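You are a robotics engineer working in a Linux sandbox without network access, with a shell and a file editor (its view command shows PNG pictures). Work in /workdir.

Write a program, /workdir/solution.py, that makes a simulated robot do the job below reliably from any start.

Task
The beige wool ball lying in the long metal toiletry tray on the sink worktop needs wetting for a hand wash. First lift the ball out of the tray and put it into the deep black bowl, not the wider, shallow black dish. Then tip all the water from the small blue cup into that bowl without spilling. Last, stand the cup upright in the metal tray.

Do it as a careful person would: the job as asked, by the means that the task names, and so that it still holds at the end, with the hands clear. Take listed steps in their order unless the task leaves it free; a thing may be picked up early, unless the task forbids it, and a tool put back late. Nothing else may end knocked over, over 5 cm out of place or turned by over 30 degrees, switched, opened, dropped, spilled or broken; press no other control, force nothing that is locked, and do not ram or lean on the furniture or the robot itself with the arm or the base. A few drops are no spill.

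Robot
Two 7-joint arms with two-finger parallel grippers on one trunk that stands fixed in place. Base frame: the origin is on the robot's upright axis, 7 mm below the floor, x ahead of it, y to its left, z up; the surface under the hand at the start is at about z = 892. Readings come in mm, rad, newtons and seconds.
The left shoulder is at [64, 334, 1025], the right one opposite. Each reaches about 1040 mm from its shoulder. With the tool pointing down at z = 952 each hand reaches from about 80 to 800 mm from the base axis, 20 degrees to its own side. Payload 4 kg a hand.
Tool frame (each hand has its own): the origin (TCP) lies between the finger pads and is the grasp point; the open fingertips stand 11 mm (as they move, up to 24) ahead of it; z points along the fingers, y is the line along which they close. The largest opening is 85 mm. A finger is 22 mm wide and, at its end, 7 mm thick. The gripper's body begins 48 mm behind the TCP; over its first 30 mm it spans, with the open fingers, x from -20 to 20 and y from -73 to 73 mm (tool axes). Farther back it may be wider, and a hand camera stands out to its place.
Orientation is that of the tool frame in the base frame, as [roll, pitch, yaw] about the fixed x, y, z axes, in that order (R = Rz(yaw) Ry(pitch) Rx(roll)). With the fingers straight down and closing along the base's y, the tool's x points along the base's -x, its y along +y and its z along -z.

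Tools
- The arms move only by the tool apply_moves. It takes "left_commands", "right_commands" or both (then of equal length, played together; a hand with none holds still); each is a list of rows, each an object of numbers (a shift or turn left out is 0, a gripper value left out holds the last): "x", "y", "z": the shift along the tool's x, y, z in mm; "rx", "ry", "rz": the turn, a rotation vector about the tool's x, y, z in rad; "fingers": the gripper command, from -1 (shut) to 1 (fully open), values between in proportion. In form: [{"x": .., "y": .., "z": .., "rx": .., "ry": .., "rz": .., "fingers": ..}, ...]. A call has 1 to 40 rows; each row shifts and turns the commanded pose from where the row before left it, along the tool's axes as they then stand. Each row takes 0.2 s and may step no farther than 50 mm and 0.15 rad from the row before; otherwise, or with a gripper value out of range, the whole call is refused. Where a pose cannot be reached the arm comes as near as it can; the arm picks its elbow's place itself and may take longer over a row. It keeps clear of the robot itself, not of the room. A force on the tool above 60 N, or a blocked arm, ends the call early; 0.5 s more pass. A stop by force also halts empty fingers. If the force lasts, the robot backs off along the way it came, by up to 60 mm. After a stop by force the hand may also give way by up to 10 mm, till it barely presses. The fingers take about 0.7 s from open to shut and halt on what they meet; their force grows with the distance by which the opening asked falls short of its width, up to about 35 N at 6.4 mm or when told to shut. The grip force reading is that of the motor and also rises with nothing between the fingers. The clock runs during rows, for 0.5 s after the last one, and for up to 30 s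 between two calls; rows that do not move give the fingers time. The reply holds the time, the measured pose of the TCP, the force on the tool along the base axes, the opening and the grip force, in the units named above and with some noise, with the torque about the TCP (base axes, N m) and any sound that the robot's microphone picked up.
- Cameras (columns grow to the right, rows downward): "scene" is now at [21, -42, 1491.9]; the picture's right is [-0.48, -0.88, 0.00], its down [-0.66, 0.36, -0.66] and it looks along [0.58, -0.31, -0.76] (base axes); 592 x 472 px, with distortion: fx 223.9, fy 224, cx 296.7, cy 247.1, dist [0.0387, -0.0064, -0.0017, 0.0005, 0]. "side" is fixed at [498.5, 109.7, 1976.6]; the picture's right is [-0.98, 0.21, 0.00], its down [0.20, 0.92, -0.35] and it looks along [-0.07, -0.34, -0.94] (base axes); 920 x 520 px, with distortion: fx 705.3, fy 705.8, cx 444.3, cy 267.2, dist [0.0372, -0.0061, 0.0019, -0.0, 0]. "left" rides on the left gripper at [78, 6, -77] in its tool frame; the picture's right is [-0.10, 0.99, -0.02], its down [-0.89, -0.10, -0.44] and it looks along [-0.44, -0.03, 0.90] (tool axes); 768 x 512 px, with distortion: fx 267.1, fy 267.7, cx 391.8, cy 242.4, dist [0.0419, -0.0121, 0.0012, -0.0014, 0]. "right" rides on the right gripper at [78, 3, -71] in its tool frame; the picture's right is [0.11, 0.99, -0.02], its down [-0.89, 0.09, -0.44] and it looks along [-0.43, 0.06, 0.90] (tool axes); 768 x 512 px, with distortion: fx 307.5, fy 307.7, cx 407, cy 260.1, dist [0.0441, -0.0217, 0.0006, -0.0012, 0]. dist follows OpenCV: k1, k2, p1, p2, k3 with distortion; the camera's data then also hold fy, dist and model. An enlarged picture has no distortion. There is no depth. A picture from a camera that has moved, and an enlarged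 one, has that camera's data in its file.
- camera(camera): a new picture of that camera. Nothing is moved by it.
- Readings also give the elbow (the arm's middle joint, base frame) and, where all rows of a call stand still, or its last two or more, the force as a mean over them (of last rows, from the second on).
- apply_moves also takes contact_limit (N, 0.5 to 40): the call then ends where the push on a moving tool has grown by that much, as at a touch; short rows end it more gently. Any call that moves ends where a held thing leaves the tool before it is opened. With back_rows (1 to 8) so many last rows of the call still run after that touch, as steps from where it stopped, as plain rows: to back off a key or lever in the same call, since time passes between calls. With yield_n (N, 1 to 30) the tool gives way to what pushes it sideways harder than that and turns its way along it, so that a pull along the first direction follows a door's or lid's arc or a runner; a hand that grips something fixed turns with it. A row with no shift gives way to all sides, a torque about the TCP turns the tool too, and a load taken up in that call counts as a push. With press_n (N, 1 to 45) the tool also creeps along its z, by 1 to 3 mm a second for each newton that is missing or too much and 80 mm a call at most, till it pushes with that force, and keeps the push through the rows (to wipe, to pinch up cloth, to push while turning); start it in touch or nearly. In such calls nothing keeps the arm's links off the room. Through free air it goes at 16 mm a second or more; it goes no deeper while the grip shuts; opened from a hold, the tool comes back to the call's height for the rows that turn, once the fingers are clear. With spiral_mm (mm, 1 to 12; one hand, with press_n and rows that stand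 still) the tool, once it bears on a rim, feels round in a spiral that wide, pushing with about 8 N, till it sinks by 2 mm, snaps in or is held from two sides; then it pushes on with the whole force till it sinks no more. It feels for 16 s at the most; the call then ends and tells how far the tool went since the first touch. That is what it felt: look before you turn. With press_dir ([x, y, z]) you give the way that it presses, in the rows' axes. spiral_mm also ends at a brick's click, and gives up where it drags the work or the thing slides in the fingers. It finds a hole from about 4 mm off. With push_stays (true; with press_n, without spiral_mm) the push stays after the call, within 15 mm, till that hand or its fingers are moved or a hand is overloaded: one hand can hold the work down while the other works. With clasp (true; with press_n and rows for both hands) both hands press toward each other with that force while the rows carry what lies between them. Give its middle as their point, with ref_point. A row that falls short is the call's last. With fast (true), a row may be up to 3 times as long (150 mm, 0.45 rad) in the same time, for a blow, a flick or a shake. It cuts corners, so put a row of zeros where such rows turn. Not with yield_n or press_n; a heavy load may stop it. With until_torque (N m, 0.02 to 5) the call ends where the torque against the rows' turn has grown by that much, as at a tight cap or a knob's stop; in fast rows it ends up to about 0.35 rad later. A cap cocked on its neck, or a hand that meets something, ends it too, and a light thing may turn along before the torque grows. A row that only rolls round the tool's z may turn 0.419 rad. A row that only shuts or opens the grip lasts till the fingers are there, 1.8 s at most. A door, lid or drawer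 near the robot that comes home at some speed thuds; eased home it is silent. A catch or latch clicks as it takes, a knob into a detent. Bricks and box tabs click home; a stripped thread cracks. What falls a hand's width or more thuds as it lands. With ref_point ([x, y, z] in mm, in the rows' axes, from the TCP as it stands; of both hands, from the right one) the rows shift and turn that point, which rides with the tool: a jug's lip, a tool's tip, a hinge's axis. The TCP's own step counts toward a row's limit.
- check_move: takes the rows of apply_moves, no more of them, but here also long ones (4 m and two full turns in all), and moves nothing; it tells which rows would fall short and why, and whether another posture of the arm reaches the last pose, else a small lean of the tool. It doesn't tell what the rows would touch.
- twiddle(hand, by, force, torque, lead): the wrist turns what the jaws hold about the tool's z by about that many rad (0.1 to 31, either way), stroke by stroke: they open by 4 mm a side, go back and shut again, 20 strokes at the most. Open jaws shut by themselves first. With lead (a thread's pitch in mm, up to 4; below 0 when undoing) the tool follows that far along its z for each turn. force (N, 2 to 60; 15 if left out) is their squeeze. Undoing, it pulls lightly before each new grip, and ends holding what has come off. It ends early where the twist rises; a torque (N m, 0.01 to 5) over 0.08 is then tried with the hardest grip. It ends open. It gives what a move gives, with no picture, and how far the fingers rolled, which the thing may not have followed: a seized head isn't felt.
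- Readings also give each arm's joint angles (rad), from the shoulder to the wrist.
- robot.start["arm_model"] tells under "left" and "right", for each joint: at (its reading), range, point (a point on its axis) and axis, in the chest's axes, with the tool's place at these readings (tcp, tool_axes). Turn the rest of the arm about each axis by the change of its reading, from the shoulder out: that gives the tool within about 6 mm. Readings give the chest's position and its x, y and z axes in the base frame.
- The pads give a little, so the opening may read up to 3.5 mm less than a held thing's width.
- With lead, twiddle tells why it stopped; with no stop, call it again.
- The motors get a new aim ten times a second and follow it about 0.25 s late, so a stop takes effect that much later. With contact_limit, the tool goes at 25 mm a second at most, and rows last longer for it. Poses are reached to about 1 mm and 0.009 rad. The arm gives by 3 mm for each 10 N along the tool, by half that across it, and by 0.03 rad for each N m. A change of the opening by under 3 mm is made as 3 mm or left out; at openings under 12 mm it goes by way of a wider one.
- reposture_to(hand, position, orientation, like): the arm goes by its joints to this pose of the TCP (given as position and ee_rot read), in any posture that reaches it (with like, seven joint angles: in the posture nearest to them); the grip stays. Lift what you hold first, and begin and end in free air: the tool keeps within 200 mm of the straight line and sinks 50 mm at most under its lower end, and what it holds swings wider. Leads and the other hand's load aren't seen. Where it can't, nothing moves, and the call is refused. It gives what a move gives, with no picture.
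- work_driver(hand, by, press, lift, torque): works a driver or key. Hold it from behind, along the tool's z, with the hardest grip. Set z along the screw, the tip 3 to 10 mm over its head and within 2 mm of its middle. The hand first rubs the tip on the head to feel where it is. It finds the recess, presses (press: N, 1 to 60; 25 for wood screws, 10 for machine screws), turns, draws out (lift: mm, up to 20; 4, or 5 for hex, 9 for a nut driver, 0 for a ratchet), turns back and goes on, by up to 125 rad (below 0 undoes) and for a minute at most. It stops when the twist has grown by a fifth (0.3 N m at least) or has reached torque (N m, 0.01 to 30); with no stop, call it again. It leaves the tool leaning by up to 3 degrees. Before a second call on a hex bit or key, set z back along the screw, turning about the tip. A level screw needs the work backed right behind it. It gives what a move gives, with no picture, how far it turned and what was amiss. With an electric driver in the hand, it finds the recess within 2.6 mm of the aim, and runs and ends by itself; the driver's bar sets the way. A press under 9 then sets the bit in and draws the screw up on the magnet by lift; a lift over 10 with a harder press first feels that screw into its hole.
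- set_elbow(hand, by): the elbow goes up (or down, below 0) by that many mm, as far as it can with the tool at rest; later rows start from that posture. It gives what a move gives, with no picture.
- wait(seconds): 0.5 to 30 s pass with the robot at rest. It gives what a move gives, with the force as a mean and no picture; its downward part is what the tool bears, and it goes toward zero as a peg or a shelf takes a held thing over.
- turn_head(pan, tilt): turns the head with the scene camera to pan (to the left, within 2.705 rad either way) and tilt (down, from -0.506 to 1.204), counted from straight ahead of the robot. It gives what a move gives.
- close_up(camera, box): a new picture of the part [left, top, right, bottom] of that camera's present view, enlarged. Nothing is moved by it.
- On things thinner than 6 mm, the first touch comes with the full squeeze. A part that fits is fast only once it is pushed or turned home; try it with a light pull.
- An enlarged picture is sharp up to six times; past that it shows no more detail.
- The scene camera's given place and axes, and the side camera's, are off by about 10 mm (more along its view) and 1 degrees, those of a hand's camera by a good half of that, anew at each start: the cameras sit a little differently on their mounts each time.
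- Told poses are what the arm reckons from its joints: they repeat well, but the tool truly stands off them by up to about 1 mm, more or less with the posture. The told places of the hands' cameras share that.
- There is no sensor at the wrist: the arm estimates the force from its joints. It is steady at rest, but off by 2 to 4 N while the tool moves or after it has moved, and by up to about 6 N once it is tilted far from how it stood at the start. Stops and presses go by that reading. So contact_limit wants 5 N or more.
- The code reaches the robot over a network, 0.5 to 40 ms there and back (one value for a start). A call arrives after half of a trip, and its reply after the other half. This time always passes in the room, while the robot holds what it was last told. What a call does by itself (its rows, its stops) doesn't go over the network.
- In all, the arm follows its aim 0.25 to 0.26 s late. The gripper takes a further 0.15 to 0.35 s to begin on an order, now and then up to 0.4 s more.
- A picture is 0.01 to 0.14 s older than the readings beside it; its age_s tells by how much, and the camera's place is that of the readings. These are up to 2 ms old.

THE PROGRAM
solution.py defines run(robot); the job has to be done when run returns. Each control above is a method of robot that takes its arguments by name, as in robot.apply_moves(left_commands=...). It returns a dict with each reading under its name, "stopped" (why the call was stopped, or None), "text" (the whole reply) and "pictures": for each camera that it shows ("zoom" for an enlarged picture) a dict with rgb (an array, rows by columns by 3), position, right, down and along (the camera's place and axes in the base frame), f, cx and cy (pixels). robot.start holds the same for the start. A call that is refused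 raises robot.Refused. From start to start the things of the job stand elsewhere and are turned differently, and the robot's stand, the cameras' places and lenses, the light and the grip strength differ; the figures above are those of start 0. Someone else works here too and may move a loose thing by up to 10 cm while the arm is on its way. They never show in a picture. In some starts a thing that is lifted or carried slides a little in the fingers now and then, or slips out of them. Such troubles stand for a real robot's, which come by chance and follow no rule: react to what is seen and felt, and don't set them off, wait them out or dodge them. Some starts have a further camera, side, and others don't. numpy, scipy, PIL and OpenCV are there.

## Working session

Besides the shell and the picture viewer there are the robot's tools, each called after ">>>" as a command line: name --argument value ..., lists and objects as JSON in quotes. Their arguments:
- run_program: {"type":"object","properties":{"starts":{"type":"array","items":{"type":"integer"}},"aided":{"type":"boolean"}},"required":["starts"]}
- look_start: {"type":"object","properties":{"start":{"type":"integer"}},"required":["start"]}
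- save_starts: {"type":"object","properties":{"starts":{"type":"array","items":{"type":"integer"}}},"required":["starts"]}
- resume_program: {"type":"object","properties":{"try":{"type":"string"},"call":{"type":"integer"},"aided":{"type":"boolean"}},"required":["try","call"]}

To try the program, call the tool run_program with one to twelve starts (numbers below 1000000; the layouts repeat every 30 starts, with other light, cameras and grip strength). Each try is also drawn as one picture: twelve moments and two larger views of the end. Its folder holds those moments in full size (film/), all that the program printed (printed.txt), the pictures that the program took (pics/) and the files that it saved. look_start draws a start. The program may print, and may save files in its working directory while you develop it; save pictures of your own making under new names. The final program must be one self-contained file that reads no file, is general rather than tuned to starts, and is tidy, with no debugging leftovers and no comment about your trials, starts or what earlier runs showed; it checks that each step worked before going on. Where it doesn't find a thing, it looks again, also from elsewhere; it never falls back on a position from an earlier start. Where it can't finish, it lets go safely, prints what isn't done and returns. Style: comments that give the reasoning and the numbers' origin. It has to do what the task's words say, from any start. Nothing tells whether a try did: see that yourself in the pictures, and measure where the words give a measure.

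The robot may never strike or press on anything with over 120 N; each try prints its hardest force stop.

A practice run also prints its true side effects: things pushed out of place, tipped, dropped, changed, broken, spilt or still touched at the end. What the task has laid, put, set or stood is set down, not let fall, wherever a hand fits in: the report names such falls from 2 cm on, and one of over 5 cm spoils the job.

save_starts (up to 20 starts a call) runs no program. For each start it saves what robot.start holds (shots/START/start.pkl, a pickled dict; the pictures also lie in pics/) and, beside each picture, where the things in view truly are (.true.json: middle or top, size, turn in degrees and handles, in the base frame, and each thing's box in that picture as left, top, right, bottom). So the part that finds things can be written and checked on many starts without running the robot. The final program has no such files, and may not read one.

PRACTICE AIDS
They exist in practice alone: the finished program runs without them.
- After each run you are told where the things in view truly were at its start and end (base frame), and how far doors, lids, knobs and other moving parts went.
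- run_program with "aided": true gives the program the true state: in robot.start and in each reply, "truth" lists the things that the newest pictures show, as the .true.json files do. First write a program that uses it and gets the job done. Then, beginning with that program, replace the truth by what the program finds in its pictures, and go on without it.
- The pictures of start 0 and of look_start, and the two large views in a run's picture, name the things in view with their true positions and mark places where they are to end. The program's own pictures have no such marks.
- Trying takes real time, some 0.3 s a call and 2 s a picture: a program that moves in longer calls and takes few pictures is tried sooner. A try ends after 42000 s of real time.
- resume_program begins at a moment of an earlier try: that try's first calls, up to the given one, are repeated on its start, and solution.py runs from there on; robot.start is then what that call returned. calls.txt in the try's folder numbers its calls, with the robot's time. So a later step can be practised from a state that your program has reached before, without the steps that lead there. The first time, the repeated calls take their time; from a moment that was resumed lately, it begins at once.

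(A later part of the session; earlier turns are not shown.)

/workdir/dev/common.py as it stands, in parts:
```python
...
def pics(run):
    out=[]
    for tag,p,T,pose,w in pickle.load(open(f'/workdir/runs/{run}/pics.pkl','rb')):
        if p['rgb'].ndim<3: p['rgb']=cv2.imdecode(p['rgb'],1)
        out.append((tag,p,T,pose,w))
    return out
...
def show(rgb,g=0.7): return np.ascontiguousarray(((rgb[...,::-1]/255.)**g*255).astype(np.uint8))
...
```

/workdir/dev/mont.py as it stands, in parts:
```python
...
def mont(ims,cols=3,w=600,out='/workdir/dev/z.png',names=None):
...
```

View /workdir/dev/z.png

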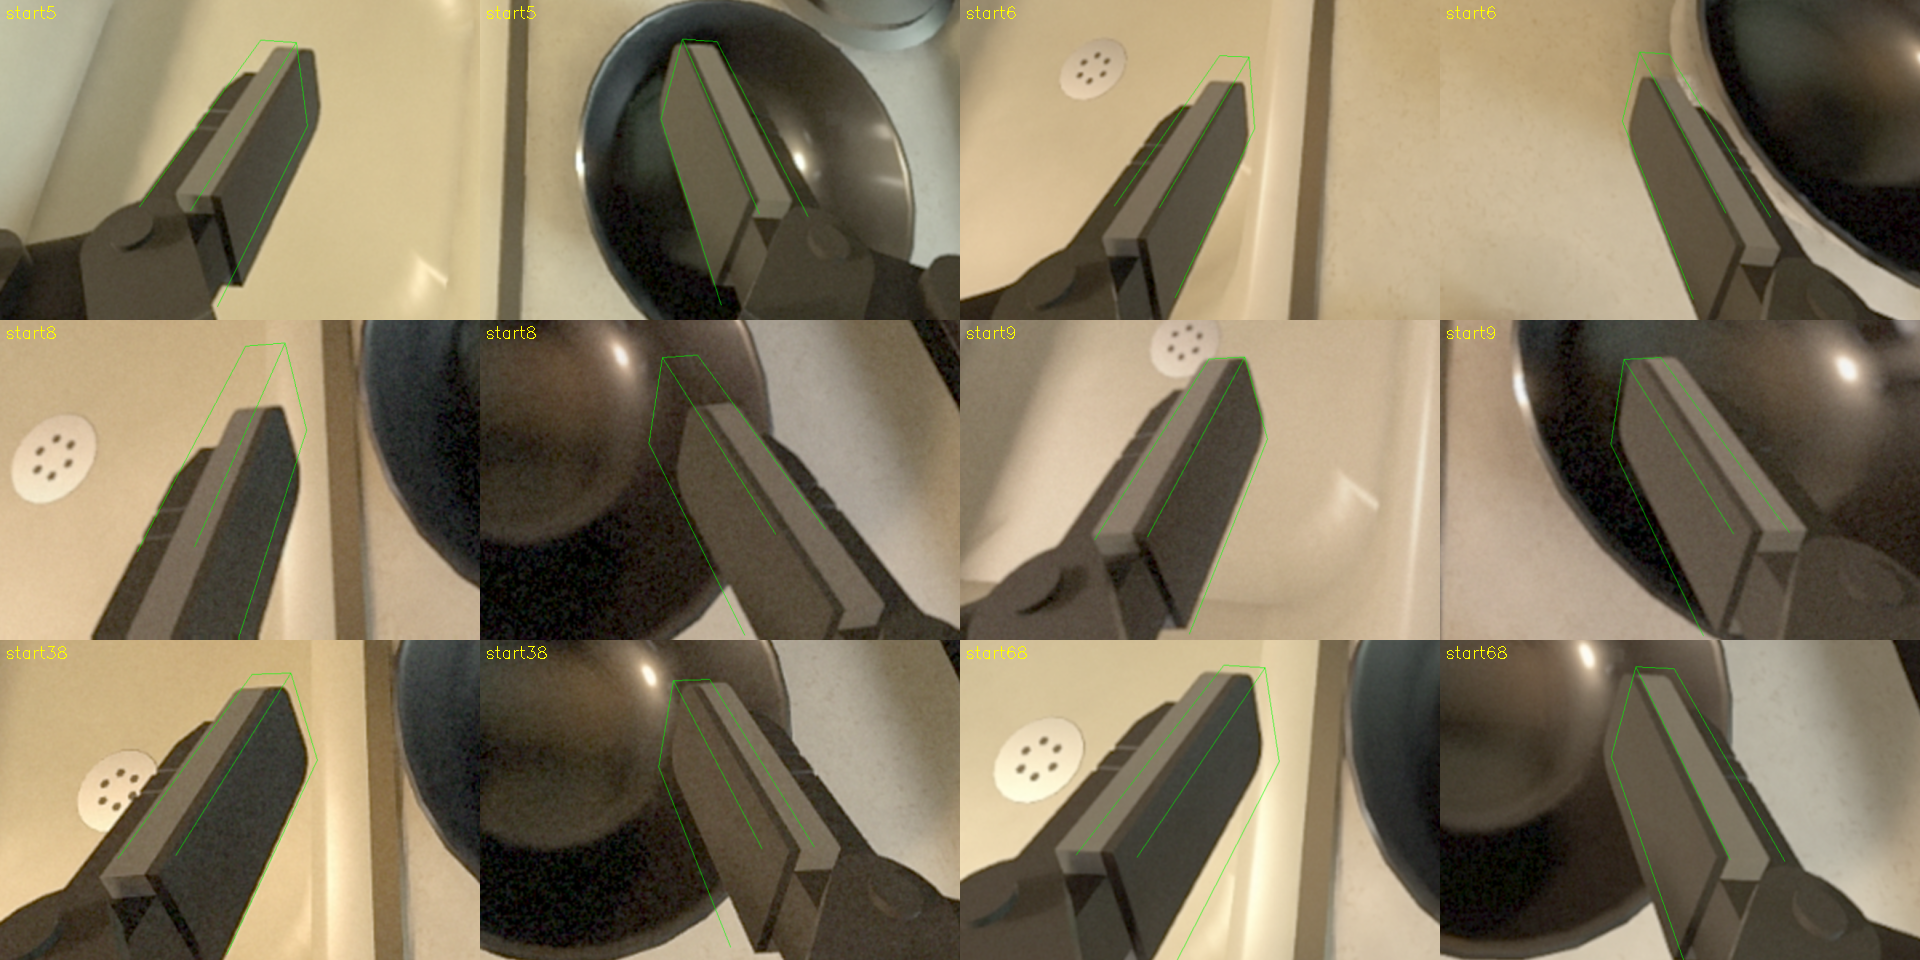

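```bash
cd /workdir/dev && ls -la . src && cat common.py && cat src/a_motion.py
```

```text
.:
total 23308
drwxr-xr-x 3 agent agent    4096 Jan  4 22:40 .
drwxr-xr-x 7 agent agent    4096 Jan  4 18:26 ..
-rw-r--r-- 1 agent agent    1402 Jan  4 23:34 common.py
-rw-r--r-- 1 agent agent     470 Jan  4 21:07 drops.py
-rw-r--r-- 1 agent agent    2592 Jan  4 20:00 fake.py
-rw-r--r-- 1 agent agent    1448 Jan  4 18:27 kin.py
-rw-r--r-- 1 agent agent 2870563 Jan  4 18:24 m_right0.png
-rw-r--r-- 1 agent agent 2916341 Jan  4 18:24 m_right1.png
-rw-r--r-- 1 agent agent 3813661 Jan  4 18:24 m_scene0.png
-rw-r--r-- 1 agent agent 3864638 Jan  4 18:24 m_scene1.png
-rw-r--r-- 1 agent agent 3084885 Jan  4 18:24 m_side0.png
-rw-r--r-- 1 agent agent 3185055 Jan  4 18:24 m_side1.png
-rw-r--r-- 1 agent agent     820 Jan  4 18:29 mont.py
-rwxr-xr-x 1 agent agent     171 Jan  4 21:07 pt.sh
drwxr-xr-x 2 agent agent    4096 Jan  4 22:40 src
-rw-r--r-- 1 agent agent     624 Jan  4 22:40 var.py
-rw-r--r-- 1 agent agent 2349636 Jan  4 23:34 z.png
-rw-r--r-- 1 agent agent 1728154 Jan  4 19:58 z1.png

src:
total 56
drwxr-xr-x 2 agent agent  4096 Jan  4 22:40 .
drwxr-xr-x 3 agent agent  4096 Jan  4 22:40 ..
-rw-r--r-- 1 agent agent 11424 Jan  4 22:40 a_motion.py
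-rw-r--r-- 1 agent agent  7090 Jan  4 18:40 aided1.py
-rw-r--r-- 1 agent agent  9868 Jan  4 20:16 aided2.py
-rw-r--r-- 1 agent agent  9884 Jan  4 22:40 aided3.py
-rw-r--r-- 1 agent agent  2855 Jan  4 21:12 pourtest.py
import pickle, json, glob, os, numpy as np, cv2
def load(i):
    s=pickle.load(open(f'/workdir/shots/{i}/start.pkl','rb'))
    T={}
    for f in glob.glob(f'/workdir/shots/{i}/pics/*.true.json'):
        for t in json.load(open(f))['things']:
            T[t['name']]=t
    return s,T
def pics(run):
    out=[]
    for tag,p,T,pose,w in pickle.load(open(f'/workdir/runs/{run}/pics.pkl','rb')):
        if p['rgb'].ndim<3: p['rgb']=cv2.imdecode(p['rgb'],1)
        out.append((tag,p,T,pose,w))
    return out
RUNS=[f'014_start{i}' for i in (5,6,8,9,10,11,12,13,15,16,18,19)]
def proj(p,P):
    R=np.array([p['right'],p['down'],p['along']]);K=np.array([[p['f'],0,p['cx']],[0,p.get('fy',p['f']),p['cy']],[0,0,1]])
    return cv2.projectPoints((np.reshape(P,(-1,3))-p['position'])@R.T,np.zeros(3),np.zeros(3),K,np.array(p.get('dist',[0]*5),float))[0][:,0]
def show(rgb,g=0.7): return np.ascontiguousarray(((rgb[...,::-1]/255.)**g*255).astype(np.uint8))
def crop(im,c,w): return cv2.getRectSubPix(im,(int(w),int(w*2/3)),tuple(map(float,c)))
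BALL,BOWL,CUP,TRAY='wool dryer ball','black bowl','detergent cup','silver tray'
SHOTS=sorted(int(d) for d in os.listdir('/workdir/shots'))
def cordline(T):
    c=np.array(T['hair dryer cord']['corners']);top=T[BOWL]['foot_top_z'][0]
    return c[np.argmin(np.abs(c[:,2]-top+45))],c[np.argmax(c[:,2])]
RUNS+=[f'020_start{i}' for i in (38,68,98,128,36,66,96,126,156)]
import itertools
from collections import namedtuple

import cv2
import numpy as np
from scipy.ndimage import map_coordinates, maximum_filter
from scipy.optimize import least_squares
from scipy.spatial.transform import Rotation

UP = np.array([0.0, 0.0, 1.0])
OPEN = 85.0  # the largest opening of the fingers

Pose = namedtuple("Pose", "p R")  # place of the TCP; the tool's axes as columns


class Trouble(Exception):
    """A step did not work; the message says what was seen or felt."""


# ---------------------------------------------------------------- geometry

def norm(v):
    return np.linalg.norm(v, axis=-1)


def unit(v):
    v = np.asarray(v, float)
    return v / np.maximum(norm(v), 1e-9)[..., None]


def turn(rotation_vector):
    return Rotation.from_rotvec(rotation_vector).as_matrix()


def turn_of(matrix):
    return Rotation.from_matrix(matrix).as_rotvec()


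def level(heading):
    """The level unit vector so many degrees to the left of straight ahead."""
    return np.array([np.cos(np.radians(heading)), np.sin(np.radians(heading)), 0.0])


def heading_of(v):
    return np.degrees(np.arctan2(v[1], v[0]))


def at_height(p, z):
    return np.array([p[0], p[1], z])


def aim(heading, tilt):
    """Tool axes with the fingers swung from straight down by `tilt` degrees toward `heading`.

    They close along a level line, and the hand's camera is on the upper side.
    """
    s, c = np.sin(np.radians(tilt)), np.cos(np.radians(tilt))
    x, z = c * level(heading) + s * UP, s * level(heading) - c * UP
    return np.column_stack([x, np.cross(z, x), z])


def shifted(pose, back=0.0, up=0.0):
    """The pose drawn back along its fingers and raised."""
    return Pose(pose.p - back * pose.R[:, 2] + up * UP, pose.R)


def between(a, b, share):
    return Pose(a.p + share * (b.p - a.p), a.R @ turn(share * turn_of(a.R.T @ b.R)))


def span(a, b):
    """The size of a move in mm; a turn counts with a row's limits, 50 mm to 0.15 rad."""
    return max(norm(b.p - a.p), norm(turn_of(a.R.T @ b.R)) * 50 / 0.15)


def off_segment(points, a, b):
    """Distance of points from the straight piece between a and b."""
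    a, way = np.asarray(a, float), np.subtract(b, a)
    share = np.clip((points - a) @ way / (way @ way), 0, 1)
    return norm(points - a - share[..., None] * way)


# ---------------------------------------------------------------- the arm

# The open hand as spheres (x, y, z, radius) in the tool frame, from the gripper's data and from
# its outline as the other hand's camera shows it. On both sides: the fingertip's corners, pad,
# knuckle, links, palm, the block under the base and the housing on the wrist. On the axis: base
# and wrist. Last, the hand's camera.
HAND = np.array(
    [(x, side * y, z, r) for side in (-1, 1) for x, y, z, r in (
        (-6, 46, 9, 7), (6, 46, 9, 7), (0, 46, -12, 12), (0, 59, -40, 14), (0, 59, -62, 13),
        (0, 57, -85, 13), (0, 30, -62, 20), (-45, 8, -96, 14), (-45, 8, -112, 14),
        (60, 28, -157, 21))]
    + [(0, 0, z, 40) for z in range(-125, -320, -38)] + [(82, 0, -96, 26)], float)


def hand_spheres(opening):
    """The hand's spheres with the fingers (all that is ahead of the palm) at this opening."""
    spheres = HAND.copy()
    spheres[:, 1] -= np.sign(HAND[:, 1]) * (HAND[:, 2] > -48) * (OPEN - opening) / 2
    return spheres


class Arm:
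    """One arm: its kinematics, a chooser of safe paths, and checked moves."""

    def __init__(self, robot, hand):
        self.robot, self.hand, self.reply = robot, hand, robot.start
        model = robot.start["arm_model"][hand]
        chest, axes = np.array(robot.start["chest position"]), np.array(robot.start["chest axes"])
        self.q0 = np.array(model["at"])
        self.low, self.high = np.array(model["range"]).T
        self.points = chest + np.array(model["point"]) @ axes
        self.axes = unit(np.array(model["axis"]) @ axes)
        self.tool = Pose(chest + np.array(model["tcp"]) @ axes,
                         (np.array(model["tool_axes"]) @ axes).T)

    def reading(self, name):
        return np.array(self.reply[f"{self.hand}_{name}"], float)

    @property
    def pose(self):
        return Pose(self.reading("position"),
                    Rotation.from_euler("xyz", self.reading("ee_rot")).as_matrix())

    @property
    def width(self):
        return float(self.reading("width"))

    def forward(self, q):
        """Tool poses, joint places and joint axes for rows of joint angles."""
        R, shift = np.tile(np.eye(3), (len(q), 1, 1)), np.zeros((len(q), 3))
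        places, axes = [], []
        for point, axis, angle in zip(self.points, self.axes, (q - self.q0).T):
            places.append(R @ point + shift)
            axes.append(R @ axis)
            R = R @ turn(angle[:, None] * axis)
            shift = places[-1] - R @ point
        tool = Pose(R @ self.tool.p + shift, R @ self.tool.R)
        return tool, np.stack(places, 1), np.stack(axes, 1)

    def inverse(self, q, goal, rounds):
        """Joint angles for the goal with the least change from q, which is how the arm moves."""
        lever = 300.0  # mm from wrist to TCP: makes shifts and turns comparable
        for _ in range(rounds):
            tool, places, axes = self.forward(q)
            miss = np.hstack([(goal.p - tool.p) / lever, turn_of(goal.R @ tool.R.swapaxes(1, 2))])
            J = np.concatenate([np.cross(axes, tool.p[:, None] - places) / lever, axes], 2)
            step = J @ np.linalg.solve(J.swapaxes(1, 2) @ J + 1e-4 * np.eye(6), miss[..., None])
            step = step[..., 0] / np.maximum(1, np.abs(step).max(1) / 0.3)
            q = np.clip(q + step, self.low, self.high)
        return q

    def rate(self, paths, obstacles, opening):
        """Cost of each path (equally many poses, from where the hand is); inf if it won't do.

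        The arm is led along them in thought. Nearness to an obstacle or to a joint's end costs,
        and so does travel of the joints, which shoots up where the wrist is nearly straight.
        An obstacle is a pair: its distance from given points, and the room wanted round it.
        """
        q = np.tile(self.reading("joint angles"), (len(paths), 1))
        paths = [[self.pose] + list(path) for path in paths]
        room = np.full((len(obstacles), len(q)), np.inf)
        play, miss, travel = np.full(len(q), np.inf), np.zeros(len(q)), np.zeros(len(q))
        along = np.linspace(0, 1, 7)[:, None]
        hand = hand_spheres(opening)
        radii = np.r_[hand[:, 3], [50] * 2 * len(along)]  # the links are under 100 mm thick
        for k in range(1, len(paths[0])):
            a, b = (Pose(*map(np.array, zip(*(path[i] for path in paths)))) for i in (k - 1, k))
            swing = turn_of(a.R.swapaxes(1, 2) @ b.R)
            steps = int(max(span(path[k - 1], path[k]) for path in paths) / 25) + 1
            for share in np.arange(1, steps + 1) / steps:
                goal = Pose(a.p + share * (b.p - a.p), a.R @ turn(share * swing))
                before, q = q, self.inverse(q, goal, 2)
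                tool, places, _ = self.forward(q)
                spheres = np.hstack(
                    [tool.p[:, None] + hand[:, :3] @ tool.R.swapaxes(1, 2)]
                    + [places[:, [j]] * (1 - along) + places[:, [j + 2]] * along for j in (1, 3)])
                for i, (distance, _) in enumerate(obstacles):
                    room[i] = np.minimum(room[i], (distance(spheres) - radii).min(1))
                play = np.minimum(play, np.minimum(q - self.low, self.high - q).min(1))
                miss = np.maximum(miss, norm(tool.p - goal.p))
                travel += norm(q - before)
        wanted = np.array([[wanted] for _, wanted in obstacles])
        cost = (10 * (np.maximum(0, 1 - room / wanted) ** 2).sum(0)
                + 4 * np.maximum(0, 1 - play / 0.3) ** 2 + 0.2 * travel)
        self.debug = room, play, miss, travel  #DEV
        return np.where((miss < 3) & (room.min(0) > 0), cost, np.inf)

    def choose(self, options, obstacles, purpose, opening=OPEN):
        """The best path of options (extra cost, path)."""
        extra, paths = zip(*options)
        cost = self.rate(paths, obstacles, opening) + extra
        if not np.isfinite(cost.min()):
            raise Trouble(f"there is no clear way to {purpose}")
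        i = int(np.argmin(cost)); z = paths[i][-1].R[:, 2]  #DEV
        dev(f"  plan {purpose}: #{i} of {np.isfinite(cost).sum()}/{len(cost)} cost {cost[i]:.1f} head {heading_of(z):.0f} tilt {np.degrees(np.arccos(-z[2])):.0f} room", self.debug[0][:, i].round(), "play %.2f miss %.1f travel %.1f" % tuple(d[i] for d in self.debug[1:]))  #DEV
        return paths[int(np.argmin(cost))]

    def rows(self, rows, **options):
        self.reply = self.robot.apply_moves(**{f"{self.hand}_commands": rows}, **options)
        return self.reply["stopped"]

    def follow(self, path, pace=40.0, touch=None):
        """Moves through the poses at up to `pace` mm a row, easing in and out.

        With `touch` (N) the move may end at a contact, and tells whether it did.
        """
        path = [self.pose] + list(path)
        marks = np.cumsum([0] + [span(a, b) + 1e-6 for a, b in zip(path, path[1:])])
        # The speed grows over the first three rows and fades over the last three.
        count = int(marks[-1] / pace) + 4
        speeds = np.minimum(np.minimum(np.arange(count), np.arange(count)[::-1]) + 0.5, 3)
        stations = np.interp(np.cumsum(speeds) / speeds.sum() * marks[-1], marks, range(len(path)))
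        rows, last = [], path[0]
        for station in stations:
            k = min(int(station), len(path) - 2)
            pose = between(path[k], path[k + 1], station - k)
            step = np.r_[last.R.T @ (pose.p - last.p), turn_of(last.R.T @ pose.R)]
            rows.append(dict(zip(("x", "y", "z", "rx", "ry", "rz"), step.tolist())))
            last = pose
        for first in range(0, len(rows), 40):
            stopped = self.rows(rows[first:first + 40], **({"contact_limit": touch} if touch else {"fast": True} if pace > 50 else {}))
            if stopped and touch:
                return True
            if stopped:
                raise Trouble(f"a move was stopped: {stopped}")
        if span(self.pose, path[-1]) > 15:
            raise Trouble("the arm fell short of its aim")
        return False

    def fingers(self, opening):
        """Drives the fingers to an opening in mm; the still row lets them settle."""
        command = float(np.clip(2 * opening / OPEN - 1, -1, 1))
        self.rows([{"fingers": command}] * 2)

    def raise_elbow(self):
        """Moves of the hand let the elbow drift sideways; this puts it back on top."""
        self.reply = self.robot.set_elbow(hand=self.hand, by=300)

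    def reposture(self, pose):
        """Goes to the pose by the joints, into the posture with the elbow up and the wrist bent down."""
        swing = np.radians(heading_of(pose.p - 300 * pose.R[:, 2] - self.points[1]))
        seed = np.array([[swing * np.sign(self.axes[0, 2]), 0.3, 0, 1.5, 0, 1.2, 0]])
        self.reply = self.robot.reposture_to(
            hand=self.hand, position=pose.p.tolist(),
            orientation=Rotation.from_matrix(pose.R).as_euler("xyz").tolist(),
            like=self.inverse(seed, pose, 40)[0].tolist())
        if self.reply["stopped"]:
            raise Trouble(f"a move was stopped: {self.reply['stopped']}")
```

```bash
cd /workdir/dev && cat src/aided2.py && cat fake.py && cat mont.py && nproc && free -g
```

```text
import pickle
np.set_printoptions(precision=2,suppress=True,linewidth=200)
Round=namedtuple('Round','centre radius')
PROFILE=np.array([(0,0.05),(0.5,0.05),(0.72,0.2),(0.87,0.5),(0.97,0.92),(1.03,0.92)])
LOG=[]
def dev(*a): LOG.append(' '.join(map(str,a)))
def run(robot):
    j=Job(robot)
    try: j.work()
    except Trouble as e: print('TROUBLE',e);j.look('trouble');j.arm.fingers(OPEN);j.arm.follow([shifted(j.arm.pose,40,60)]);j.look('trouble2')
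    finally:
        if type(robot).__name__!='Fake':
            pickle.dump(j.pics,open('pics.pkl','wb'));open('log.txt','w').write('\n'.join(j.log))
BALL,BOWL,CUP,TRAY='wool dryer ball','black bowl','detergent cup','silver tray'
class Job:
    def __init__(self,robot):
        self.robot=robot;self.arm=Arm(robot,'right');self.pics=[];self.log=LOG
        self.T={t['name']:t for t in robot.start['truth']}
        for c in ('right','scene','left'): self.keep('start_'+c,robot.start['pictures'][c])
    def keep(self,tag,p):
        if p is not None:
            p=dict(p);p['rgb']=cv2.imencode('.png',p['rgb'])[1]
            self.pics.append((tag,p,dict(self.T),tuple(self.arm.pose),self.arm.width))
    def look(self,tag,c='right'):
        r=self.robot.camera(camera=c);T=self.T;arm=self.arm
        for t in r['truth']:
            n=t['name']
            if n in T and norm(np.subtract(t['centre'],T[n]['centre']))>3:
                rel=(arm.pose.R.T@(t['centre']-arm.pose.p)).round(1)
                self.log.append(f"   moved {n} {T[n]['centre']} {t['centre']} tilt {t.get('tilt')} rel {rel}")
                if norm(rel)>30 and tag!='ball_done' and n!='hair dryer cord': print(tag,self.log[-1])
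            T[n]=t
        self.keep(tag,r['pictures'][c])
        self.log.append(f"{tag} {arm.reply['time']} w {arm.width} {arm.reading('finger_force')} F {arm.reading('contact_force')} q {arm.reading('joint angles')}")
        if all(n in T for n in (BALL,BOWL,CUP,TRAY)):
            C=lambda n:np.array(T[n]['centre'])
            if not hasattr(self,'top'): self.top=T[BOWL]['foot_top_z'][0];self.rb=T[BALL]['size'][0]/2;self.rc=np.mean(T[CUP]['size'][:2])/2
            self.ball=Round(C(BALL),self.rb)
            self.bowl=Round(at_height(C(BOWL),T[BOWL]['foot_top_z'][1]),np.mean(T[BOWL]['size'][:2])/2)
            self.cup=Round(C(CUP)+UP*self.rc*0.445,self.rc)
            self.tray=C(TRAY),level(T[TRAY]['yaw']-90),T[TRAY]['size'][1]
    def obstacles(self):
        b,r=self.bowl;top=self.top
        def bowl(p):
            f=np.stack([norm(p[...,:2]-b[:2]),p[...,2]-top],-1)
            return np.min([off_segment(f,u*r,v*r) for u,v in zip(PROFILE,PROFILE[1:])],0)
        c=np.array(self.T['hair dryer cord']['corners']);k=np.argmin(np.abs(c[:,2]-top))
        tc,ta,tl=self.tray;tf=np.cross(UP,ta)
        def corner(p): return norm(np.maximum(0,np.stack([(p-tc)@ta+10,(p-tc)@tf-190],-1)))
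        return [(bowl,12),(lambda p:np.where((np.arange(p.shape[1])>20)&(p[...,0]>150),p[...,2]-top,1e3),40),(lambda p:off_segment(p,c[0],c[k])+36,100),(lambda p:off_segment(p,(-60,0,700),(-60,0,1450))-40,60),(lambda p:norm(p-(0,-20,1500))-70,40),(corner,25)]
    def approach(self,name,opts,stages,pace,opening=OPEN):
        arm=self.arm
        for k in range(4):
            c=getattr(self,name)[0]
            path=arm.choose(opts(),self.obstacles(),opts.__name__,opening)
            for i,(a,b) in enumerate(zip([0]+stages,stages)):
                arm.follow(path[a:b],pace);self.look(f'{opts.__name__}{i+1}')
                if norm(getattr(self,name)[0]-c)>3: break
            else: return path
    def work(self):
        robot,arm,look=self.robot,self.arm,self.look
        left=Arm(robot,'left')
        for a,p in ((left,(330.,400,1220)),(arm,(380.,-130,1200))):
            a.follow(a.choose([(0,[Pose(np.array(p),a.pose.R@turn([0,0,r]))]) for r in (-1.2,-.6,0,.6,1.2)],[(lambda p:norm(p-(0,-20,1500))-70,40)],'aside'))
        look('s0')
        arm.reposture(Pose(np.array([330.,-140,1230]),aim(-30,38)));look('s1')
        arm.follow([Pose(np.array([420.,-120,1210]),aim(-65,33))]);look('s2')
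        arm.follow([Pose(np.array([520.,-100,1200]),aim(0,50))]);look('s3');look('s3scene','scene')
        arm.raise_elbow()
        top=self.top;rb=self.rb;rc=self.rc
        def ball():
            for h,t in itertools.product(range(-40,21,10),range(30,66,5)):
                g=Pose(self.ball.centre+2*UP,aim(h,t))
                yield ((t-40)/30)**2,[shifted(g,70,70),shifted(g,50,15),g]
        def drop():
            (b,RB)=self.bowl
            for h,t,side in itertools.product(range(-120,16,15),(15,22,30),(0,60,-60,180)):
                d=Pose(at_height(b,top+4+rb+6)+0.33*RB*level(h+side)-5*aim(h,t)[:,2]*[1,1,0],aim(h,t))
                over=Pose(b+(rb+20)*UP-(RB-5)*level(h),aim(h,35))
                yield (abs(side)==60)*0.5,[Pose(np.array([over.p[0]+60,max(arm.pose.p[1],over.p[1]),over.p[2]+10]),aim(h/2-10,38)),over,Pose(at_height(d.p+b,0)/2+UP*(b[2]+rb-10)-10*level(h),aim(h,30)),shifted(d,0,12),d]
        for attempt in range(3):
            path=self.approach('ball',ball,[1,2],40);g=path[-1]
            if arm.follow([g],10,touch=10): print('touch at ball',arm.reply['stopped'])
            look('ball_at')
            arm.fingers(2*rb-18);look('ball_grip')
            try:
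                arm.follow([shifted(g,0,30),shifted(g,70,70)],25);look('ball_lift')
                if norm(self.ball.centre-arm.pose.p)>30: raise Trouble('not held')
                path=self.approach('bowl',drop,[1,2],40,2*rb+8)
                arm.follow(path[2:4],20)
            except Trouble as e:
                print('T',e);look('lost');look('lostscene','scene');arm.fingers(OPEN);arm.follow([shifted(arm.pose,40,40)]);look('lost2');look('lostscene','scene');continue
            if arm.follow(path[4:],10,touch=7): print('touch in bowl',arm.pose.p-path[4].p,arm.reply['stopped'])
            look('ball_in')
            arm.fingers(2*rb+8)
            arm.follow(path[3:0:-1],20);look('ball_done');arm.fingers(OPEN)
            if norm((self.ball.centre-self.bowl.centre)[:2])<60: break
        dev('ball off',(self.ball.centre-self.bowl.centre).round())
        arm.raise_elbow()
        def cup():
            for h in range(-110,31,10):
                g=Pose(at_height(self.cup.centre,top+24)-4*level(h),aim(h,55))
                yield 0,[shifted(g,40,110),shifted(g,25,30),g]
        for attempt in range(3):
            path=self.approach('cup',cup,[1,2],40);g=path[-1]
            if arm.follow([g],10,touch=10): print('touch at cup',arm.reply['stopped'])
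            look('cup_at')
            arm.fingers(2*rc-9);look('cup_grip')
            try:
                arm.follow([shifted(g,0,25)],10);look('cup_lift')
                if arm.width>2*rc-6 and self.cup.centre[2]>top+0.89*rc+18: break
                print('cup slid');arm.follow([g],4,touch=6);look('cup_back')
            except Trouble as e: print('T',e);look('cup_lost')
            arm.fingers(OPEN);arm.follow(path[1:2]);look('cup_again')
        g=arm.pose;hc=0.89*rc;rim=g.R.T@(self.cup.centre-g.p);rim[1]=0;axis=g.R.T@UP
        ring=np.array([level(a) for a in range(0,360,20)])*(rc-1)@g.R+rim
        body=np.vstack([hand_spheres(2*rc),np.c_[np.vstack([ring-2*axis,ring-(hc-2)*axis]),[2]*36]]);mid=rim-hc/2*axis
        info={}
        def pour():
            b,RB=self.bowl
            spots=np.array([at_height(b,0)+s*RB*level(a) for s in (0.2,0.3,0.4) for a in range(0,360,30)])
            for h in range(-105,16,15):
                R0=aim(h,55);d=level(h+25);lip=rim+rc*R0.T@d
                Rs=turn(np.cross(UP,d)*np.radians(np.arange(0,121,5))[:,None])@R0
                Rs=turn(UP*np.radians(h-heading_of(Rs[:,:,2].T))[:,None])@Rs
                P=((body[:,:3]-mid)@Rs.swapaxes(1,2))+spots[:,None,None];r=body[:,3]+6
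                rr=norm((P-b)[...,:2]);rr=np.clip(RB,rr-r,rr+r)
                need=top+np.interp(rr/RB,*np.vstack([PROFILE,(1.6,0.1)]).T)*RB+r
                e=(r+rb)**2-norm((P-self.ball.centre)[...,:2])**2
                need=np.maximum(need,np.where(e>0,self.ball.centre[2]+np.sqrt(np.abs(e)),0))
                M=spots[:,None]+(need-P[...,2]).max(-1)[...,None]*UP
                L=M+Rs@(lip-mid)
                fall=L[:,4:12,2].mean(1)-b[2]
                wall=(RB-norm((L[:,3:]-b)[...,:2])).min(1);free=(norm((L[:,3:13]-self.ball.centre)[...,:2])-rb).min(1)
                cost=fall/10+(np.maximum(0,35-wall)/10)**2+(np.maximum(0,15-free)/10)**2
                i=cost.argmin()
                path=[Pose(m-R@mid,R) for m,R in zip(M[i],Rs)]
                z=b[2]+hc+15
                near=Pose(at_height(b,z+25)-(RB+rc-10)*level(h),R0)
                info[h]=np.round([h,fall[i],wall[i],free[i]])
                yield cost[i],[Pose(at_height(arm.pose.p,z),arm.pose.R),near,Pose(at_height(path[0].p,max(z,path[0].p[2]+5)),R0)]+path
        path=self.approach('bowl',pour,[2,3],15,2*rc)
        dev('fall wall free',info[round(heading_of(path[1].R[:,2]))])
        arm.follow(path[3:4],10)
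        arm.follow(path[4:14],12);look('pour_a')
        arm.follow(path[14:],25);arm.rows([{}]*5);look('pour_b')
        arm.follow([shifted(p,0,15) for p in path[:2:-1]]+path[2:0:-1],40);look('poured')
        arm.raise_elbow()
        def tray():
            tc,ta,tl=self.tray
            spot=at_height(tc+ta*tl*0.25,top+3.5+hc)
            for h in range(-40,21,5):
                R=aim(h,55);d=Pose(spot-R@rim,R)
                yield 0,[Pose(np.array([arm.pose.p[0]+60,max(spot[1],arm.pose.p[1]),arm.pose.p[2]+10]),aim(h,45)),shifted(d,80,70),shifted(d,0,35),d]
        path=self.approach('tray',tray,[2,3],30)
        print('touch',arm.follow([shifted(path[3],0,-12)],4,touch=6),arm.pose.p-path[3].p);look('tray3')
        arm.fingers(OPEN)
        arm.follow([shifted(path[3],25,30),path[1]],20);look('end')
        dev('t',arm.reply['time'])
import sys,copy,time
from common import *
def make(src):
    g={};exec(compile(src,'sol','exec'),g);return g
class Fake:
    fake=True
    class Refused(Exception):pass
    def __init__(s,g,i,shift=None):
        s.g=g;st,s.T=load(i);s.start=st;st['truth']=copy.deepcopy(list(s.T.values()));st['pictures']={c:None for c in ('right','left','scene','side')}
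        for n,d in (shift or {}).items(): s.T[n]['centre']=list(np.add(s.T[n]['centre'],d))
        s.A={h:g['Arm'](s,h) for h in ('left','right')};s.q={h:np.array([st[h+'_joint angles']]) for h in s.A};s.P={h:s.A[h].pose for h in s.A};s.w=85.;s.t=0;s.held=None
    def reply(s):
        r={'stopped':None,'time':round(s.t,1),'text':''}
        for h,a in s.A.items():
            t=a.forward(s.q[h])[0];r[h+'_position']=t.p[0];r[h+'_ee_rot']=s.g['Rotation'].from_matrix(t.R[0]).as_euler('xyz');r[h+'_joint angles']=s.q[h][0];r[h+'_width']=s.w;r[h+'_finger_force']=0;r[h+'_contact_force']=[0,0,0]
            s.P[h]=s.g['Pose'](t.p[0],t.R[0])
        if s.held: s.T[s.held[0]]['centre']=list(s.P['right'].p+s.P['right'].R@s.held[1])
        return r
    def apply_moves(s,left_commands=None,right_commands=None,**k):
        h,rows=('left',left_commands) if left_commands else ('right',right_commands)
        P=s.P[h]
        for r in rows:
            P=s.g['Pose'](P.p+P.R@[r.get(a,0) for a in 'xyz'],P.R@s.g['turn']([r.get('r'+a,0) for a in 'xyz']))
            s.q[h]=s.A[h].inverse(s.q[h],P,3);s.t+=.2
            if 'fingers' in r:
                s.w=(r['fingers']+1)*42.5;s.held=None
                for n in ('wool dryer ball','detergent cup'):
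                    rel=P.R.T@(s.T[n]['centre']-P.p)
                    if np.linalg.norm(rel)<20 and s.w<s.T[n]['size'][1]:
                        s.held=(n,rel)
                        if 'cup' in n:s.w=s.T[n]['size'][1]
        s.t+=.5
        return s.reply()
    def reposture_to(s,hand,position,orientation,like): s.q[hand]=np.array([like]);return s.reply()
    def set_elbow(s,hand,by):
        a=s.A[hand];q=s.q[hand]
        for k in range(8):
            c=a.inverse(q+np.array([[0,0,d,0,0,0,0] for d in (0,-.15,.15)]),s.P[hand],5);i=a.forward(c)[1][:,3,2].argmax();q=c[[i]]
            if i==0:break
        s.q[hand]=q;return s.reply()
    def camera(s,camera): return {'truth':copy.deepcopy(list(s.T.values())),'pictures':{camera:None}}
if __name__=='__main__':
    g=make(open('src/a_motion.py').read()+open('src/aided2.py').read())
    for i in map(int,sys.argv[1:]):
        print('== start',i);t=time.time();g['run'](Fake(g,i));print('cpu %.1f'%(time.time()-t))
import sys,cv2,glob,numpy as np,os
def mont(ims,cols=3,w=600,out='/workdir/dev/z.png',names=None):
    h=int(w*2/3);o=[]
    for k,im in enumerate(ims):
        f=min(w/im.shape[1],h/im.shape[0]);r=cv2.resize(im,None,fx=f,fy=f,interpolation=cv2.INTER_AREA if f<1 else cv2.INTER_CUBIC)[:h,:w]
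        if r.ndim==2: r=np.dstack([r]*3)
        c=np.zeros((h,w,3),np.uint8);c[:r.shape[0],:r.shape[1]]=r
        if names: cv2.putText(c,str(names[k]),(5,18),0,0.55,(0,255,255),1)
        o.append(c)
    while len(o)%cols:o.append(np.zeros_like(o[0]))
    cv2.imwrite(out,np.vstack([np.hstack(o[k:k+cols]) for k in range(0,len(o),cols)]))
if __name__=='__main__':
    fs=sys.argv[3:]
    mont([cv2.imread(f) for f in fs],int(sys.argv[1]),int(sys.argv[2]),names=[f.split('/')[-3][4:]+' '+os.path.basename(f)[:-4] for f in fs])
2
               total        used        free      shared  buff/cache   available
Mem:               3           0           3           0           0           3
Swap:              0           0           0
```

```bash
cd /workdir/dev && cat src/aided3.py | diff - src/aided2.py; cat var.py; ls ../runs; python3 -c "
from common import *
from mont import mont
P=pics('014_start5')
print([p[0] for p in P])
print({k:v for k,v in P[4][1].items() if k!='rgb'})
for n,t in P[6][2].items(): print(n,{k:v for k,v in t.items() if k not in('corners','name')})
sel=[p for p in P if p[0] in ('start_scene','s0','s1','s2','s3','s3scene','ball1','ball2','ball_lift','drop1','drop2','ball_done')]
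mont([show(p[1]['rgb']) for p in sel],3,640,names=[p[0] for p in sel])
"
```

```text
8,9d7
<     global V
<     V=dict(DEFAULT);V.update(robot.variant if type(robot).__name__=='Fake' else VARIANTS[round(robot.start['pictures']['right']['cx']+robot.start['pictures']['right']['f'],1)])
79,80c77,78
<             for h,t,side in itertools.product(range(-120,16,15),V['tilts'] or [np.clip(self.picktilt-19,15,30)],V['sides']):
<                 d=Pose(at_height(b,top+4+rb+6)+V['off']*RB*level(h+side)-5*aim(h,t)[:,2]*[1,1,0],aim(h,t))
---
>             for h,t,side in itertools.product(range(-120,16,15),(15,22,30),(0,60,-60,180)):
>                 d=Pose(at_height(b,top+4+rb+6)+0.33*RB*level(h+side)-5*aim(h,t)[:,2]*[1,1,0],aim(h,t))
84,85c82
<             if V['noball']: arm.follow([Pose(self.bowl.centre+80*UP-120*level(-50),aim(-50,45))]);break
<             path=self.approach('ball',ball,[1,2],40);g=path[-1];self.picktilt=np.degrees(np.arccos(-g.R[2,2]))
---
>             path=self.approach('ball',ball,[1,2],40);g=path[-1]
124c121
<             spots=np.array([at_height(b,0)+s*RB*level(a) for s in (0.1,0.2,0.3,0.4) for a in range(0,360,30)])
---
>             spots=np.array([at_height(b,0)+s*RB*level(a) for s in (0.2,0.3,0.4) for a in range(0,360,30)])
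138c135
<                 cost=fall/10+(np.maximum(0,V['wall']-wall)/10)**2+(np.maximum(0,15-free)/10)**2
---
>                 cost=fall/10+(np.maximum(0,35-wall)/10)**2+(np.maximum(0,15-free)/10)**2
148,153c145,159
<         t0=arm.reply['time']
<         if V['pace']: arm.follow(path[4:],V['pace'])
<         else: arm.follow(path[4:14],12);look('pour_a');arm.follow(path[14:],25)
<         arm.rows([{}]*3)
<         arm.follow([shifted(p,0,15) for p in path[:2:-1]]+[path[2],shifted(path[1],30,30)],48);look('poured');print(V['name'],round(arm.reply['time']-t0,1),info[round(heading_of(path[1].R[:,2]))],self.T[BALL]['tilt'])
<         arm.rows([{}]*13);look('poured2');arm.rows([{}]*18);look('poured3')
---
>         arm.follow(path[4:14],12);look('pour_a')
>         arm.follow(path[14:],25);arm.rows([{}]*5);look('pour_b')
>         arm.follow([shifted(p,0,15) for p in path[:2:-1]]+path[2:0:-1],40);look('poured')
>         arm.raise_elbow()
>         def tray():
>             tc,ta,tl=self.tray
>             spot=at_height(tc+ta*tl*0.25,top+3.5+hc)
>             for h in range(-40,21,5):
>                 R=aim(h,55);d=Pose(spot-R@rim,R)
>                 yield 0,[Pose(np.array([arm.pose.p[0]+60,max(spot[1],arm.pose.p[1]),arm.pose.p[2]+10]),aim(h,45)),shifted(d,80,70),shifted(d,0,35),d]
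>         path=self.approach('tray',tray,[2,3],30)
>         print('touch',arm.follow([shifted(path[3],0,-12)],4,touch=6),arm.pose.p-path[3].p);look('tray3')
>         arm.fingers(OPEN)
>         arm.follow([shifted(path[3],25,30),path[1]],20);look('end')
>         dev('t',arm.reply['time'])
import sys
from fake import *
DEFAULT=dict(noball=0,off=0.33,tilts=(15,22,30),sides=(0,),wall=35,pace=0)
def build(V,src='src/aided3.py'):
    key=lambda i:round(float(load(i)[0]['pictures']['right']['cx']+load(i)[0]['pictures']['right']['f']),1)
    for i,v in V.items(): v['name']=' '.join(f'{k}={x}' for k,x in v.items())
    VV={key(i):v for i,v in V.items()};assert len(VV)==len(V)
    src=open('src/a_motion.py').read()+open(src).read()+f'\nDEFAULT={DEFAULT}\nVARIANTS={VV}\n'
    open('../solution.py','w').write(src);g=make(src)
    for i,v in V.items():
        r=Fake(g,i);r.variant=v;print(i,end=' ');g['run'](r)
002_start0
003_start1
003_start6
004_start1
005_start1
006_start1
007_start1
008_start1
009_start0
010_start0
011_start0
012_start0
013_start2
013_start3
013_start4
013_start7
014_start10
014_start11
014_start12
014_start13
014_start15
014_start16
014_start18
014_start19
014_start5
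014_start6
014_start8
014_start9
015_start8
016_start8
017_start8
018_start8
020_start126
020_start128
020_start156
020_start158
020_start36
020_start38
020_start6
020_start66
020_start68
020_start8
020_start96
020_start98
['start_right', 'start_scene', 'start_left', 's0', 's1', 's2', 's3', 's3scene', 'ball1', 'ball2', 'ball_at', 'ball_grip', 'ball_lift', 'drop1', 'drop2', 'ball_in', 'ball_done', 'cup1', 'cup2', 'cup_at', 'cup_grip', 'cup_lift', 'pour1', 'pour2', 'pour_a', 'pour_b', 'poured', 'tray1', 'tray2', 'tray3', 'end']
{'position': array([ 345.7, -149.8, 1342.5]), 'right': array([-0.4442, -0.8952,  0.0346]), 'down': array([-0.8762,  0.4261, -0.2251]), 'along': array([ 0.1868, -0.1303, -0.9738]), 'f': 302.1, 'cx': 378.6, 'cy': 260.8, 'fy': 301.9, 'dist': array([ 0.0091, -0.0159, -0.0015, -0.001 ,  0.    ]), 'model': 'radial', 'age_s': 0.04}
wool dryer ball {'centre': [804.0, -212.0, 940.0], 'size': [68.0, 68.0, 67.0], 'yaw': 136.0, 'tilt': 0, 'foot_top_z': [907.0, 973.0]}
black bowl {'centre': [509.0, -253.0, 945.0], 'size': [187.0, 178.0, 84.0], 'yaw': 180.0, 'tilt': 0, 'foot_top_z': [903.0, 986.0]}
detergent cup {'centre': [343.0, -229.0, 918.0], 'size': [70.0, 67.0, 30.0], 'yaw': 140.0, 'tilt': 0, 'foot_top_z': [903.0, 933.0]}
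silver tray {'centre': [815.0, -288.0, 911.0], 'size': [109.0, 283.0, 18.0], 'yaw': 180.0, 'tilt': 0, 'foot_top_z': [903.0, 920.0]}
hair dryer cord {'centre': [341.0, -370.0, 927.0], 'top_z': 1399.0}
hair dryer switch {'centre': [644.0, -367.0, 1483.0], 'handles': [[642.0, -366.0, 1483.0]], 'moves': 'slides', 'axis': [-0.36, -0.6, -0.71], 'now': 0.0, 'shut_open': [0.0, 23.0]}
hair dryer stand {'centre': [670.0, -367.0, 1181.0], 'size': [164.0, 218.0, 558.0], 'yaw': 180.0, 'tilt': 0, 'foot_top_z': [903.0, 1460.0]}
hair dryer {'centre': [682.0, -357.0, 1479.0], 'size': [94.0, 218.0, 192.0], 'yaw': 162.0, 'tilt': 5, 'foot_top_z': [1374.0, 1583.0]}
faucet spout {'centre': [782.0, 152.0, 1003.0], 'handles': [[758.0, 150.0, 1034.0]], 'moves': 'turns', 'axis': [0.0, 0.0, 1.0], 'pivot': [841.0, 158.0, 942.0], 'now': 0.0, 'shut_open': [-40.0, 40.0]}
hair oil bottle {'centre': [807.0, -317.0, 983.0], 'size': [36.0, 36.0, 153.0], 'yaw': -110.0, 'tilt': 0, 'foot_top_z': [907.0, 1060.0]}
```

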